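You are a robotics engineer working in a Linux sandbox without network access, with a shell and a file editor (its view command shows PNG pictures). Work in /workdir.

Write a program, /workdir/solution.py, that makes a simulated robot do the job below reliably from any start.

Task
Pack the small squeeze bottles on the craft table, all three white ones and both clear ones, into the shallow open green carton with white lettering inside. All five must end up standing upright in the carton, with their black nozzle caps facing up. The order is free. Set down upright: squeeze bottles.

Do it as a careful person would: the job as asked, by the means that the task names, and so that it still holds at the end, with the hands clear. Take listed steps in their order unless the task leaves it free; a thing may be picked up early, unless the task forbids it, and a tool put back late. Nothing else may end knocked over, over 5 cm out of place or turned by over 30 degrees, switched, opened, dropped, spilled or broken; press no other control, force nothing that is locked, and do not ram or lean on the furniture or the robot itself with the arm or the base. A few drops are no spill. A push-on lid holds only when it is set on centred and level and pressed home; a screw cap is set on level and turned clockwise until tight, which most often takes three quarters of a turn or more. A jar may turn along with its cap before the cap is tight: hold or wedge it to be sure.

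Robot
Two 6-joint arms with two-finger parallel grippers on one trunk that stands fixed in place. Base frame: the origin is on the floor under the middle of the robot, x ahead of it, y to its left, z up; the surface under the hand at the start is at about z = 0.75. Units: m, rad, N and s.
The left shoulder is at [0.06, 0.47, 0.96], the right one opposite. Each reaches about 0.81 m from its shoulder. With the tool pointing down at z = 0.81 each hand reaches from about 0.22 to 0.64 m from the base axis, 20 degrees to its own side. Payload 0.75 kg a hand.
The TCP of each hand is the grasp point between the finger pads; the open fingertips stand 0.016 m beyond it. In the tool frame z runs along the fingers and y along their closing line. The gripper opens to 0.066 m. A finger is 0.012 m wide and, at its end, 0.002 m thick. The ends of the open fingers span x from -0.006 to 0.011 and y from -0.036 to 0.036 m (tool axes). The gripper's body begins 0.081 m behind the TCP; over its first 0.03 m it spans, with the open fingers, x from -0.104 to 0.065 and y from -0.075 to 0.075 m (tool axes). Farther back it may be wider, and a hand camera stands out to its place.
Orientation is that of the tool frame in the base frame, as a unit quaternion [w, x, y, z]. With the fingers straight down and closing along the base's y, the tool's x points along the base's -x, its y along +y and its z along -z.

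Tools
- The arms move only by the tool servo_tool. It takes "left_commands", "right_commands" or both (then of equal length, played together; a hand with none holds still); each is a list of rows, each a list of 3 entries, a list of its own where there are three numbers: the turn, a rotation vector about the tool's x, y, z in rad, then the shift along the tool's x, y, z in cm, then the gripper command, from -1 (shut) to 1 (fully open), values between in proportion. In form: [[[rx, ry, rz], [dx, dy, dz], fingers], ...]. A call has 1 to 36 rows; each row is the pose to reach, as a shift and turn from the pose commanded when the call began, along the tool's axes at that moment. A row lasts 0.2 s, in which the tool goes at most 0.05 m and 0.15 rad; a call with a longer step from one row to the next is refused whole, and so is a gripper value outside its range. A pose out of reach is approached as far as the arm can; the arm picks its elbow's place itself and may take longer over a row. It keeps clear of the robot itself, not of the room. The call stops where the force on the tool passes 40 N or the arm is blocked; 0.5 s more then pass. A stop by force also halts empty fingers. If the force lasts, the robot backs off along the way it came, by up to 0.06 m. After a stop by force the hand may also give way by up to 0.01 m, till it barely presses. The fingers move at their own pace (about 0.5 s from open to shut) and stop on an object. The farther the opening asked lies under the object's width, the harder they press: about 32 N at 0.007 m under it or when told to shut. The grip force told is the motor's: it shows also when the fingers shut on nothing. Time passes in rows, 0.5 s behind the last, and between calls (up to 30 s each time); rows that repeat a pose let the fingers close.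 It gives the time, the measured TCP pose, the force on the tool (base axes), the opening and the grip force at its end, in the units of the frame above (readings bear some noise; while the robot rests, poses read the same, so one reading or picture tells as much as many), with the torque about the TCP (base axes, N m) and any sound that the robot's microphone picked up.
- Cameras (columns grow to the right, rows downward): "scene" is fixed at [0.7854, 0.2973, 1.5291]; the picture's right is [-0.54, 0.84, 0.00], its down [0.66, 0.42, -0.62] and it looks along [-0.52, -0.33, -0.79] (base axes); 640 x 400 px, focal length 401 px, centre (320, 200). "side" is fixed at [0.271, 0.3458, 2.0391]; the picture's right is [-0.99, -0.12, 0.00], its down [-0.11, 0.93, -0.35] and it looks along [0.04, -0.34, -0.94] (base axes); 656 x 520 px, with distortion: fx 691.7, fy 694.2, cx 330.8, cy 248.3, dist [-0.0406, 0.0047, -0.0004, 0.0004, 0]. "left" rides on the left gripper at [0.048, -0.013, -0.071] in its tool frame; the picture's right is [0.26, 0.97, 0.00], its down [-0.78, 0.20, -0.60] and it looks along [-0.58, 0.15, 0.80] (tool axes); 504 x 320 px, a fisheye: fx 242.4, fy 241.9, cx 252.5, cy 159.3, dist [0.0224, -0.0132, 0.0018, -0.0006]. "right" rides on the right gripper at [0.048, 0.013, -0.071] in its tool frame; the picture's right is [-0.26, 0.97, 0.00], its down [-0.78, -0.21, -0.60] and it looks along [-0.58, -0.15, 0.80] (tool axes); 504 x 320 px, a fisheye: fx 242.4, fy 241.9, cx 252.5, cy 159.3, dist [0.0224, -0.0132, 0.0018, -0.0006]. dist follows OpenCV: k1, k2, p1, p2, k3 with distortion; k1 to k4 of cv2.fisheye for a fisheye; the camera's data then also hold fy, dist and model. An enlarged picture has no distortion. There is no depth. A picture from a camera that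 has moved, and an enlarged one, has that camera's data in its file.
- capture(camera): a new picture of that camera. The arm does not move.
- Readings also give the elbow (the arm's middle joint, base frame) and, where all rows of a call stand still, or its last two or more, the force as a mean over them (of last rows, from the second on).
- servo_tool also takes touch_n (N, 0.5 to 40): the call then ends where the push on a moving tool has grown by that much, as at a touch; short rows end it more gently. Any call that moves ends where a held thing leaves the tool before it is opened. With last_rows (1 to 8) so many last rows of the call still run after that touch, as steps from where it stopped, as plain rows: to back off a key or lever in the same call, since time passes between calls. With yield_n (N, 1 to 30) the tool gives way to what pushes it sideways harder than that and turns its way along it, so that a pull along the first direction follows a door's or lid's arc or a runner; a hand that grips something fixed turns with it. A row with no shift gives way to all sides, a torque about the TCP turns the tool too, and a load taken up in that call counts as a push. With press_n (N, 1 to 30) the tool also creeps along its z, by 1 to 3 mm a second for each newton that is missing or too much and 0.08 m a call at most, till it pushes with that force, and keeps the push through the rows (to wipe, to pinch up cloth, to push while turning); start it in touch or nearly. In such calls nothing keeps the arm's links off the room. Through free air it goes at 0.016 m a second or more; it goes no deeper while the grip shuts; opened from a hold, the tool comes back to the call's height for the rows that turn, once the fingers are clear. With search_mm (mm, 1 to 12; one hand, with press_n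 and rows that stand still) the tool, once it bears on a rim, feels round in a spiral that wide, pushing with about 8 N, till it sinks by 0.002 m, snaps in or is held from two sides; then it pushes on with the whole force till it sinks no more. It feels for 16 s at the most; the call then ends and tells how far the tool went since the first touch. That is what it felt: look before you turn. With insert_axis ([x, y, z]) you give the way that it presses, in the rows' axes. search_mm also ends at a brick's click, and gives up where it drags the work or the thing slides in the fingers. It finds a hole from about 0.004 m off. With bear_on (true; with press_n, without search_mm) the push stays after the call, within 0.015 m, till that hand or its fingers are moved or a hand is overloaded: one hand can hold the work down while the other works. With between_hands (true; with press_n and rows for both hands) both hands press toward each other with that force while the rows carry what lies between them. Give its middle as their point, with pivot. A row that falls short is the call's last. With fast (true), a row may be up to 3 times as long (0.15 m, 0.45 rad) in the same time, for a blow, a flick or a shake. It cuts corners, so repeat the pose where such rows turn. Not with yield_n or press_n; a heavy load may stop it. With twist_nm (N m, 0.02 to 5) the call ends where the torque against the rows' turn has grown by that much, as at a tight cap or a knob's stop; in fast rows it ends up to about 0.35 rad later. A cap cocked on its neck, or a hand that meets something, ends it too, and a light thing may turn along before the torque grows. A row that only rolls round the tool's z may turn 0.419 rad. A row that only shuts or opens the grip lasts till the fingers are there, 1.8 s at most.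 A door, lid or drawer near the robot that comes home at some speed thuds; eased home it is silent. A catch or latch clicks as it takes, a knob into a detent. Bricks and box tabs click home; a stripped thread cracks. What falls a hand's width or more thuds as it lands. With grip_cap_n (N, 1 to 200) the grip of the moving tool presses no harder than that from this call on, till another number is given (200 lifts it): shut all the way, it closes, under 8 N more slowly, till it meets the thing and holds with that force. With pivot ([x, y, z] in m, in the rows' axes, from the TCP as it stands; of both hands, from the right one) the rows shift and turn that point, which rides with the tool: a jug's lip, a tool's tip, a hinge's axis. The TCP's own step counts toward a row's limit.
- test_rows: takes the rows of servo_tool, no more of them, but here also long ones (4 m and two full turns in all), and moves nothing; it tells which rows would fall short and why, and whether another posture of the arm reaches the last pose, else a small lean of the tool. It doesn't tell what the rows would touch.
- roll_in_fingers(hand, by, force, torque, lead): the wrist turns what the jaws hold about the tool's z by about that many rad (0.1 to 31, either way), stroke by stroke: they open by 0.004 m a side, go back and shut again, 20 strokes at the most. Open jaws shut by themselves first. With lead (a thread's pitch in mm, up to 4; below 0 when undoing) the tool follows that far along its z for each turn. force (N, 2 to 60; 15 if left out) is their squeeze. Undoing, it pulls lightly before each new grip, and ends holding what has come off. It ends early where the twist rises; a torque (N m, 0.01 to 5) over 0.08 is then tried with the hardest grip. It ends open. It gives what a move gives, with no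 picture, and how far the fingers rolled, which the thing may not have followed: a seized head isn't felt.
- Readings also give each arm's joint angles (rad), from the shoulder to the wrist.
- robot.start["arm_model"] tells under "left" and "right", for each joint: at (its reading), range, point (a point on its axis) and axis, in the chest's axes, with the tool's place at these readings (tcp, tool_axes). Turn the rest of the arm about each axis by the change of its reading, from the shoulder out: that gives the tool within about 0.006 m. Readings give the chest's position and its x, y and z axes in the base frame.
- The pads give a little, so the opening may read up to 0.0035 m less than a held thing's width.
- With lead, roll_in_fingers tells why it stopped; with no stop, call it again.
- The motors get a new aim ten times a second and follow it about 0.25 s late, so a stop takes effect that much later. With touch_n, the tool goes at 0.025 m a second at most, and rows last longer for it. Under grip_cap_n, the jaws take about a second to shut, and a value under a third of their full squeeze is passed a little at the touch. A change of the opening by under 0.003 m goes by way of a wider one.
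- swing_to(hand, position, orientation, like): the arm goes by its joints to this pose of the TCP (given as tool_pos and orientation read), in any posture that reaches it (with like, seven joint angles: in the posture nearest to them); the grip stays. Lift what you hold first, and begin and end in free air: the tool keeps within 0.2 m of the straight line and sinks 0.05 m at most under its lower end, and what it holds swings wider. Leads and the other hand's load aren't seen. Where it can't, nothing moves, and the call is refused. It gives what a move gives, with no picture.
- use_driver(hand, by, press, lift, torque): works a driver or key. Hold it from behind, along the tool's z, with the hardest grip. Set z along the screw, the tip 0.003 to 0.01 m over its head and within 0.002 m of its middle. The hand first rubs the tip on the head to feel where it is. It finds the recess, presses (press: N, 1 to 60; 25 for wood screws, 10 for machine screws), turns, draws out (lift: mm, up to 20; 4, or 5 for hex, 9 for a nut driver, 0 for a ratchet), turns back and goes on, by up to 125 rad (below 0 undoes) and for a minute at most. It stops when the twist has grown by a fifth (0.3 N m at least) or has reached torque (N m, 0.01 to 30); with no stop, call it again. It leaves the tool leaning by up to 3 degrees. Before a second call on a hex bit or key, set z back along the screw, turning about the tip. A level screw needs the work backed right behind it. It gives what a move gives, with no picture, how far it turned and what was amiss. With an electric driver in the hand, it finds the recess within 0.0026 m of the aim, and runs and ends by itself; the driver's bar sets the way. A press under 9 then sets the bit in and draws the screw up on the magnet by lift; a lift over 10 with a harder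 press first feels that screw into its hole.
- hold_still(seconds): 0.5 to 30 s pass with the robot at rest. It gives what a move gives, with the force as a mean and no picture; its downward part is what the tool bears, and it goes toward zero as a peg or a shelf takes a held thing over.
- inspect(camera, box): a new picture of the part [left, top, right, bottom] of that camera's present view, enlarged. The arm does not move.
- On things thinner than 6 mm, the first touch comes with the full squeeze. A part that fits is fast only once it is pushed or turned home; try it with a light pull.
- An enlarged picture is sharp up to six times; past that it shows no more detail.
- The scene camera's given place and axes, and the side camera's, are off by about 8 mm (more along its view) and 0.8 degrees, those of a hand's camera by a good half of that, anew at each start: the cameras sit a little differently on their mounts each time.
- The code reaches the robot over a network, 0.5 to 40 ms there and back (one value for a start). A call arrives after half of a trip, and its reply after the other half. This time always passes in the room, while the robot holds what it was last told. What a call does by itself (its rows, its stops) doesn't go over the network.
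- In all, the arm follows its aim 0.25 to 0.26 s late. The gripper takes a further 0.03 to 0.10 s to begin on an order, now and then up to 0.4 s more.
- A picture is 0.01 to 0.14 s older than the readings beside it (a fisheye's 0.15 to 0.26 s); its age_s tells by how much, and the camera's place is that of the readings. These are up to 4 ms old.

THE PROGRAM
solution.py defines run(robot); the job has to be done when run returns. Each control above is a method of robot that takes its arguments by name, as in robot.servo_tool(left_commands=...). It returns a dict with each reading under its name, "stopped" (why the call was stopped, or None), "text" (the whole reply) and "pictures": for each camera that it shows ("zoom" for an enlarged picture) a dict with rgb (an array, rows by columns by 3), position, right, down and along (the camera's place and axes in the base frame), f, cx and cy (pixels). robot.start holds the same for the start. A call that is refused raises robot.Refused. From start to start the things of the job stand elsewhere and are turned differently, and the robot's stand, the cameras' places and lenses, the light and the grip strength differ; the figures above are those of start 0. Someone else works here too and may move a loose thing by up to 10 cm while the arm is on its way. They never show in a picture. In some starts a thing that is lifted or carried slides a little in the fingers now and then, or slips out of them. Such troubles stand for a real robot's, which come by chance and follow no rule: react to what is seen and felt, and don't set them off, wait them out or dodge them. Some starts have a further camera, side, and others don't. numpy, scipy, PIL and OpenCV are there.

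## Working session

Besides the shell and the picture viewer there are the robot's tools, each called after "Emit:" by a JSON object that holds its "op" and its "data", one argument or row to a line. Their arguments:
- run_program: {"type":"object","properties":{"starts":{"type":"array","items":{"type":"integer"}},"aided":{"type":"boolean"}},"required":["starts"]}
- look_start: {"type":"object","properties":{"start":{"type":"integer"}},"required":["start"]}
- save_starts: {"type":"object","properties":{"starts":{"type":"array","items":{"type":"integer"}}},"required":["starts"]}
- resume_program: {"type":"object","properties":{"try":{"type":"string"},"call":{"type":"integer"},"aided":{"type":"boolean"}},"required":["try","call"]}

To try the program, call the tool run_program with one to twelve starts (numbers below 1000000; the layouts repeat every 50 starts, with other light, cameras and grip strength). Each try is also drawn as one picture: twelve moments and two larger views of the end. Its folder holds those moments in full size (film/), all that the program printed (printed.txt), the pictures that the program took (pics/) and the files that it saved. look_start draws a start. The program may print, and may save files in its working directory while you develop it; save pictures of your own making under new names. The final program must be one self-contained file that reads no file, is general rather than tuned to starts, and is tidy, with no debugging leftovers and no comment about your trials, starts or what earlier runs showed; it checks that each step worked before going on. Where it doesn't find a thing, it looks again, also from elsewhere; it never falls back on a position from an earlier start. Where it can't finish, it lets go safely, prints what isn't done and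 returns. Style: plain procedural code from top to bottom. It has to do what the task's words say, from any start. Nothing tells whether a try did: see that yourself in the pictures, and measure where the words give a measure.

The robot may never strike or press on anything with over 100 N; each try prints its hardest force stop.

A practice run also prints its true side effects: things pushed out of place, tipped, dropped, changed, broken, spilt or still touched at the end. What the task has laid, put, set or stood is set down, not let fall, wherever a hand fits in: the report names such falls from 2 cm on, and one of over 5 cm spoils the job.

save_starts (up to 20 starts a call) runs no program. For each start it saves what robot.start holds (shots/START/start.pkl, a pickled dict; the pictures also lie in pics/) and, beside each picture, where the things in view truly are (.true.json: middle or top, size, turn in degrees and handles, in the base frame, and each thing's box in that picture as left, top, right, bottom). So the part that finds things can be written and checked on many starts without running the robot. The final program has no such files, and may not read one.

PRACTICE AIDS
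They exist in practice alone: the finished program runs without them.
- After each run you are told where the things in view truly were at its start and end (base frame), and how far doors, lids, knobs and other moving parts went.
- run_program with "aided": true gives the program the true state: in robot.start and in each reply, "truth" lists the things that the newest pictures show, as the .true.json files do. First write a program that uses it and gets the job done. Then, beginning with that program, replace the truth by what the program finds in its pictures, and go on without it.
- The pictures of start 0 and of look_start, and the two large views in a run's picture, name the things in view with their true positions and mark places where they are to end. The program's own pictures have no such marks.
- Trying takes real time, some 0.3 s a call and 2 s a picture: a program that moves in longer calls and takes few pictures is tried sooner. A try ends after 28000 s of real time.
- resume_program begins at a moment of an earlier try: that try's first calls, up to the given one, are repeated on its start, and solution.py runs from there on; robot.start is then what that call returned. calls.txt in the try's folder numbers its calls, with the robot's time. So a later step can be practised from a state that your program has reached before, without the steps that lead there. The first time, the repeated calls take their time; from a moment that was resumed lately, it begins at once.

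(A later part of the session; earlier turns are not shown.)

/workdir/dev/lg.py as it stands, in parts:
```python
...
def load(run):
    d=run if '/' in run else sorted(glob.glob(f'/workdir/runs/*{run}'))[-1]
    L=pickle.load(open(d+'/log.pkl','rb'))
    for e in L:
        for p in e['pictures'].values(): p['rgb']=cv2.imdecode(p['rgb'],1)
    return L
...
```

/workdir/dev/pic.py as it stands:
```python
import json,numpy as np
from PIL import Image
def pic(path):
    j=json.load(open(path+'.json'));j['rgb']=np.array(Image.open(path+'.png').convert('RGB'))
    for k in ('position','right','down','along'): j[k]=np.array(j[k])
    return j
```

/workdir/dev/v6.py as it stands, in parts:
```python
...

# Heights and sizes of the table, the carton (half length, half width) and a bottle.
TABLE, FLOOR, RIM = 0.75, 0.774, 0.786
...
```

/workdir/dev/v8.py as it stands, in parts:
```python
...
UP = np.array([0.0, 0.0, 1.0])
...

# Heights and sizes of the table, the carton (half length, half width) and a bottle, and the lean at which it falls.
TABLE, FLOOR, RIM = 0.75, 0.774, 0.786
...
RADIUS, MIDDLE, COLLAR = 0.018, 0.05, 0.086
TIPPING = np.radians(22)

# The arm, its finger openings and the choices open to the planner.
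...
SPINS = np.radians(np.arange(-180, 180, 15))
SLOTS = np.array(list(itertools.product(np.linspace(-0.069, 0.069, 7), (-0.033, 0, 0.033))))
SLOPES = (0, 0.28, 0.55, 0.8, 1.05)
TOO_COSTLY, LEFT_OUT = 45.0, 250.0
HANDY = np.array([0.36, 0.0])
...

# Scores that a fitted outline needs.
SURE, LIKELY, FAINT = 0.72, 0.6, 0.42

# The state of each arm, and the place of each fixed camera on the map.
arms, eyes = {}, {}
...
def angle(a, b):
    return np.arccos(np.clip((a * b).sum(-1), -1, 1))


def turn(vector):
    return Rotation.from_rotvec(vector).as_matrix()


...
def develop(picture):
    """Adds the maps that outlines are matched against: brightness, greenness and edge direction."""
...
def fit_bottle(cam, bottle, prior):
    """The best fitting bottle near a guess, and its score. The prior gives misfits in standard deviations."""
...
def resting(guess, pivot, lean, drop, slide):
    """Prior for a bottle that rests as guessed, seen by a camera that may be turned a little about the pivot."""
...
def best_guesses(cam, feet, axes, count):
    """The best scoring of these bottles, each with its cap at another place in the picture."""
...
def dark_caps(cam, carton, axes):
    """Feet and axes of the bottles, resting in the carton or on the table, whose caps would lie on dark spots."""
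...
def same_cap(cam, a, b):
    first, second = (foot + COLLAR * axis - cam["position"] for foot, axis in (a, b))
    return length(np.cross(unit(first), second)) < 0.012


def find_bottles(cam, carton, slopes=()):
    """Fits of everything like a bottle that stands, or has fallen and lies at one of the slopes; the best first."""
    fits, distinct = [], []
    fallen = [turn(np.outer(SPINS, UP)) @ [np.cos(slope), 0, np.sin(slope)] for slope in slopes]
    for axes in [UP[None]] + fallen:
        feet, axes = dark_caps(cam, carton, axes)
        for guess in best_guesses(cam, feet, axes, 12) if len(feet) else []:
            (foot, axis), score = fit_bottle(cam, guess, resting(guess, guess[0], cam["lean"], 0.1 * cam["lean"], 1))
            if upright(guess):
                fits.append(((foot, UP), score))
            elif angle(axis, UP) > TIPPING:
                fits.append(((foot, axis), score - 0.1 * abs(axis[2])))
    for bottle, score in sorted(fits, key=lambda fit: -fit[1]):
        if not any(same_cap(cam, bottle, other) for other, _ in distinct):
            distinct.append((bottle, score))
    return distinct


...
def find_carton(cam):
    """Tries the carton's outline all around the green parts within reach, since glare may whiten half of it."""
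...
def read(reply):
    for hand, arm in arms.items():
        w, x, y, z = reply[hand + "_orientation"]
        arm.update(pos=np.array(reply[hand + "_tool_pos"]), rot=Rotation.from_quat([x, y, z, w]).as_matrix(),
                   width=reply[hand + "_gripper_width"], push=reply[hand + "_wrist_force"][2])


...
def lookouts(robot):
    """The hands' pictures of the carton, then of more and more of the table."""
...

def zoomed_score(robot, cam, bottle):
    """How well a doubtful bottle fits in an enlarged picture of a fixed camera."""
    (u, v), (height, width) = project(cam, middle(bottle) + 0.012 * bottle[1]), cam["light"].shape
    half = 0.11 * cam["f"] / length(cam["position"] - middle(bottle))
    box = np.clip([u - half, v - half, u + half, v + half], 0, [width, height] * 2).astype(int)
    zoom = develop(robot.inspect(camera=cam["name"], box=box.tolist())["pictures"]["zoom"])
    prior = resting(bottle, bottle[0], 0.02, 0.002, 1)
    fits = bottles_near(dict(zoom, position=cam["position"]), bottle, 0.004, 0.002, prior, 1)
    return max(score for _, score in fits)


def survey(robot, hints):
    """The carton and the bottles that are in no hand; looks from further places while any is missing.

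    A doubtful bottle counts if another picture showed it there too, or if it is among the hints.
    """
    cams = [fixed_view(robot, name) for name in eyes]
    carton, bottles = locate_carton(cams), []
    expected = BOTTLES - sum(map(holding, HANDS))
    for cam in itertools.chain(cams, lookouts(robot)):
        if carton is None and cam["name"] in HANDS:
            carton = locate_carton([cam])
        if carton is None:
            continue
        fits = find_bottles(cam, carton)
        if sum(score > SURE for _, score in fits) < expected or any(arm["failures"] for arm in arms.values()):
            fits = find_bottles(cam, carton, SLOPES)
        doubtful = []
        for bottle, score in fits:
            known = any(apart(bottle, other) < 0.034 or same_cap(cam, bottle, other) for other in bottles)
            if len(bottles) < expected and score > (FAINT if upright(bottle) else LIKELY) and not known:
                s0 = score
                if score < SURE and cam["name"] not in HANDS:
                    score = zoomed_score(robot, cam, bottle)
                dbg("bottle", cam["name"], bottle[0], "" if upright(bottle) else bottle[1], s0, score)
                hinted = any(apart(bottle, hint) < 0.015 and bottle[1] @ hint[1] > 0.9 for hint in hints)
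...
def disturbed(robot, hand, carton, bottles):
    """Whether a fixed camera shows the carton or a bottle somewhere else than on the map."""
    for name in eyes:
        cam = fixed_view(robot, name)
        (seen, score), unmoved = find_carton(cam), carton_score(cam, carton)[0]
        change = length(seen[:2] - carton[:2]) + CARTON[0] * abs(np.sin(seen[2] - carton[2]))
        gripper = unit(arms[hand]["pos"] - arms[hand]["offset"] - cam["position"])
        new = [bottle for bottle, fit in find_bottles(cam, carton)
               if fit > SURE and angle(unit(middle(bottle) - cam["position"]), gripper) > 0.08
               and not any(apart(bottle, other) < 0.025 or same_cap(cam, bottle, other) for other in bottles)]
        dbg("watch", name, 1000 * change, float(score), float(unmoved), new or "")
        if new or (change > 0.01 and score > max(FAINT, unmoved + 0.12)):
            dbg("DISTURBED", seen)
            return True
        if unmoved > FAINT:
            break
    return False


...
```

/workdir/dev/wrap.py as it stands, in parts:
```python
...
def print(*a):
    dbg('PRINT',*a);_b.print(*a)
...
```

View /workdir/m.png

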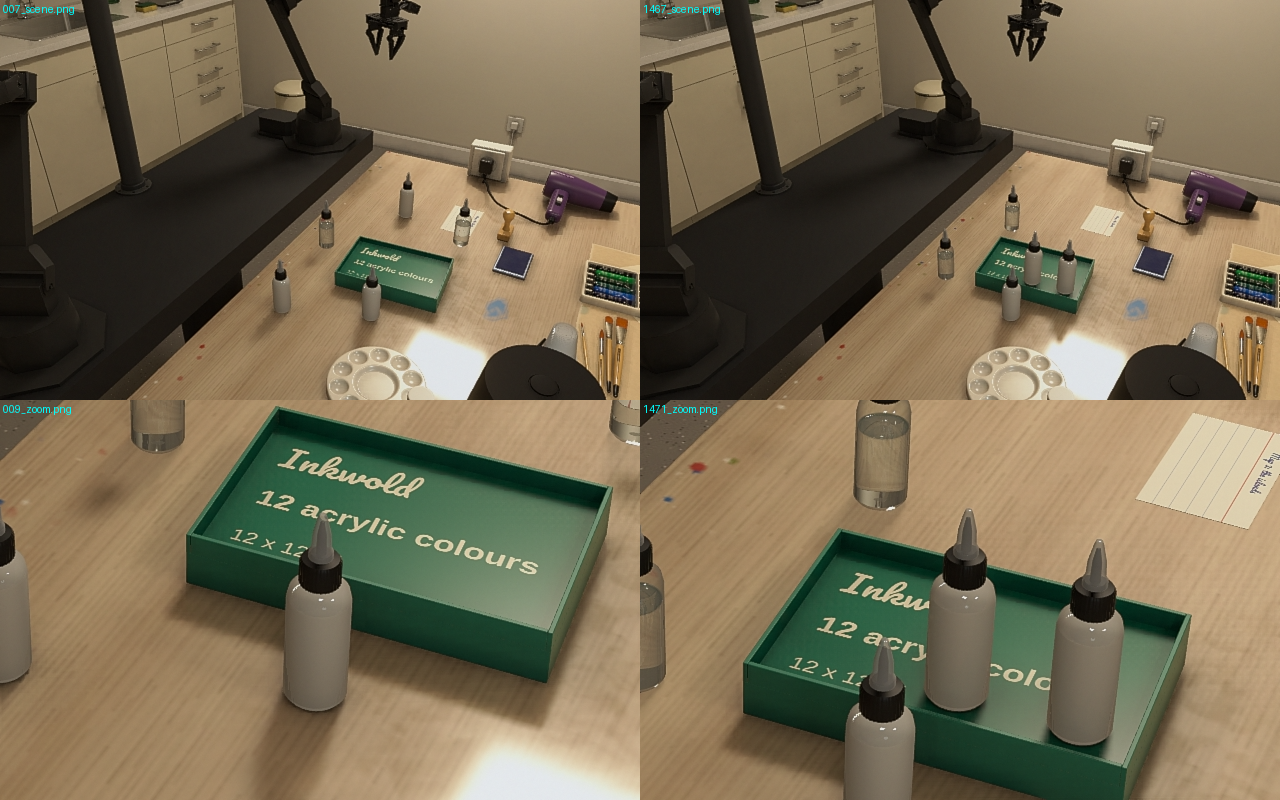

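```bash
cd /workdir && cat > t52.py <<'E'
import sys,pickle,types,glob,re,os;sys.path.insert(0,'dev')
import numpy as np
from pic import pic
np.set_printoptions(precision=3,suppress=True,linewidth=220)
V=types.ModuleType('v');exec(open('dev/v8.py').read(),V.__dict__)
V.dbg=lambda *a:None
def allfits(cam,carton,slopes):
    fits=[]
    for slope in (None,)+slopes:
        axes=V.UP[None] if slope is None else V.turn(np.outer(V.SPINS,V.UP))@[np.cos(slope),0,np.sin(slope)]
        feet,axes=V.dark_caps(cam,carton,axes)
        for guess in V.best_guesses(cam,feet,axes,12) if len(feet) else []:
            b,s=V.fit_bottle(cam,guess,V.resting(guess,guess[0],cam['lean'],0.1*cam['lean'],1))
            fits.append((slope,b,float(s)))
    return fits
out=[]
for d in sys.argv[2:]:
    sides=sorted(int(os.path.basename(f).split('_')[0]) for f in glob.glob(d+'/pics/*_side.png'))
    sv=[n-1 for n in sides if n and os.path.exists(d+'/pics/%03d_scene.png'%(n-1))]
    sv=sv[::2] if len(sv)<12 else sv[::2]
    for n in sv:
        cam=dict(V.develop(pic(d+'/pics/%03d_scene'%n)),name='scene',range=2.0,lean=0.01)
        carton,_=V.find_carton(cam);F=allfits(cam,carton,V.SLOPES)
        out.append((d,n,carton,cam['position'],F));pickle.dump(out,open(sys.argv[1],'wb'))
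E
export OMP_NUM_THREADS=1 OPENBLAS_NUM_THREADS=1
(timeout 570 python t52.py o0.pkl runs/025_start33 runs/025_start2* > o0.txt 2>&1 &) ; timeout 570 python t52.py o1.pkl runs/024_* runs/025_start3[012] > o1.txt 2>&1; sleep 3; cat o0.txt o1.txt
cat > t53.py <<'E'
import pickle,numpy as np,types
np.set_printoptions(precision=3,suppress=True,linewidth=220)
V=types.ModuleType('v');exec(open('dev/v8.py').read(),V.__dict__)
O=pickle.load(open('o0.pkl','rb'))+pickle.load(open('o1.pkl','rb'));print(len(O))
for d,n,c,pos,F in O:
    cam=dict(position=pos);seen=[]
    for sl,b,s in sorted(F,key=lambda f:-(f[2]-(f[0] is not None)*0.1*abs(f[1][1][2]))):
        if sl is not None and b[1][2]>0.927: continue
        if any(V.same_cap(cam,b,o) for o in seen): continue
        seen.append(b)
        if sl is not None and s>0.62:
            up=max([t for k,o,t in F if k is None and V.same_cap(cam,b,o)],default=0)
            print(d[5:],n,sl,np.r_[b],'raw %.2f up %.2f'%(s,up))
E
python t53.py
```

```text
57
025_start33 7 1.05 [ 0.529  0.326  0.757  0.093 -0.441  0.893] raw 0.86 up 0.71
025_start33 521 1.05 [ 0.444  0.152  0.782  0.152 -0.45   0.88 ] raw 0.82 up 0.66
025_start33 521 1.05 [ 0.514  0.158  0.782  0.124 -0.455  0.882] raw 0.77 up 0.56
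025_start33 521 1.05 [ 0.521  0.087  0.781  0.124 -0.398  0.909] raw 0.71 up 0.59
025_start33 622 1.05 [ 0.443  0.152  0.782  0.159 -0.451  0.878] raw 0.83 up 0.67
025_start33 622 1.05 [ 0.514  0.159  0.782  0.124 -0.464  0.877] raw 0.77 up 0.57
025_start33 622 1.05 [ 0.522  0.087  0.781  0.115 -0.407  0.906] raw 0.70 up 0.61
025_start33 1073 1.05 [ 0.517  0.157  0.782  0.12  -0.453  0.884] raw 0.78 up 0.60
025_start33 1172 1.05 [ 0.449  0.08   0.781  0.153 -0.405  0.901] raw 0.68 up 0.55
025_start33 1271 1.05 [ 0.449  0.084  0.781  0.159 -0.432  0.888] raw 0.67 up 0.56
025_start31 106 0 [ 0.38   0.29   0.767  0.034 -0.999 -0.014] raw 0.80 up 0.00
025_start32 106 0 [ 0.405  0.132  0.768 -0.971  0.241 -0.003] raw 0.87 up 0.37
025_start32 347 0.28 [ 0.643 -0.024  0.767 -0.896 -0.343  0.281] raw 0.64 up 0.34
```

```bash
cd /workdir && python - <<'E'
p='dev/v8.py';s=open(p).read()
def rep(a,b):
    global s
    assert s.count(a)==1,(s.count(a),a);s=s.replace(a,b)
rep("TIPPING = np.radians(22)\n","")
rep(" and a bottle, and the lean at which it falls."," and a bottle.")
rep("SLOPES = (0, 0.28, 0.55, 0.8, 1.05)\n","")
rep('''# Scores that a fitted outline needs.
SURE, LIKELY, FAINT = 0.72, 0.6, 0.42
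''','''# Scores that a fitted outline needs, and the slopes of a bottle's axis that are searched.
SURE, LIKELY, FAINT = 0.72, 0.6, 0.42
STANDING, LYING, LEANING = (np.pi / 2,), (0, 0.28, 0.55), (0.8, 1.05)
''')
rep('''def find_bottles(cam, carton, slopes=()):
    """Fits of everything like a bottle that stands, or has fallen and lies at one of the slopes; the best first."""
    fits, distinct = [], []
    fallen = [turn(np.outer(SPINS, UP)) @ [np.cos(slope), 0, np.sin(slope)] for slope in slopes]
    for axes in [UP[None]] + fallen:
        feet, axes = dark_caps(cam, carton, axes)
''','''def find_bottles(cam, carton, slopes):
    """Fits of everything like a bottle whose axis rises at about one of the slopes; the best first."""
    fits, distinct = [], []
    for slope in slopes:
        axes = UP[None] if slope in STANDING else turn(np.outer(SPINS, UP)) @ [np.cos(slope), 0, np.sin(slope)]
        feet, axes = dark_caps(cam, carton, axes)
''')
rep("            elif angle(axis, UP) > TIPPING:\n","            elif axis[2] < np.sin(slope + 0.16):\n")
rep('''for bottle, fit in find_bottles(cam, carton)
''','''for bottle, fit in find_bottles(cam, carton, STANDING)
''')
rep('''def zoomed_score(''','''def searches(robot, cams):
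    """Pictures with the slopes to try in them. Leaning comes last, since a standing bottle can look much like it."""
    tried = []
    for cam in itertools.chain(cams, lookouts(robot)):
        tried.append(cam)
        yield cam, STANDING
    for cam in tried:
        yield cam, LEANING


def zoomed_score(''')
rep('''    for cam in itertools.chain(cams, lookouts(robot)):
        if carton is None and''','''    for cam, slopes in searches(robot, cams):
        if carton is None and''')
rep('''        fits = find_bottles(cam, carton)
        if sum(score > SURE for _, score in fits) < expected or any(arm["failures"] for arm in arms.values()):
            fits = find_bottles(cam, carton, SLOPES)
''','''        fits = find_bottles(cam, carton, slopes)
        all_standing = sum(score > SURE for _, score in fits) >= expected
        if slopes == STANDING and (not all_standing or any(arm["failures"] for arm in arms.values())):
            fits = find_bottles(cam, carton, STANDING + LYING)
''')
open(p,'w').write(s)
E
ls runs/025_start30/pics | sort -n | grep png | tr '\n' ' '
```

```text
000_left.png 000_right.png 000_scene.png 000_side.png 008_scene.png 009_side.png 010_zoom.png 017_left.png 028_right.png 039_scene.png 041_left.png 046_left.png 049_left.png 055_left.png 063_left.png 068_left.png 070_scene.png 072_scene.png 074_left.png 090_scene.png 091_side.png 097_scene.png 099_left.png 105_left.png 108_left.png 111_left.png 116_left.png 120_left.png 122_scene.png 124_scene.png 126_left.png 141_scene.png 142_side.png 147_scene.png 149_left.png 152_left.png 155_left.png 158_left.png 163_left.png 168_left.png 170_scene.png 172_scene.png 174_left.png 187_scene.png 188_side.png 189_zoom.png 195_scene.png 197_left.png 200_left.png 203_left.png 206_left.png 214_scene.png 215_side.png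 216_zoom.png 222_scene.png 224_left.png 227_left.png 230_left.png 233_left.png 237_left.png 241_left.png 243_scene.png 245_scene.png 247_left.png 260_scene.png 261_side.png 262_zoom.png 268_scene.png 270_right.png 274_right.png 277_right.png 281_right.png 285_right.png 289_right.png 291_scene.png 293_scene.png 295_right.png 309_scene.png 310_side.png 311_zoom.png 
```

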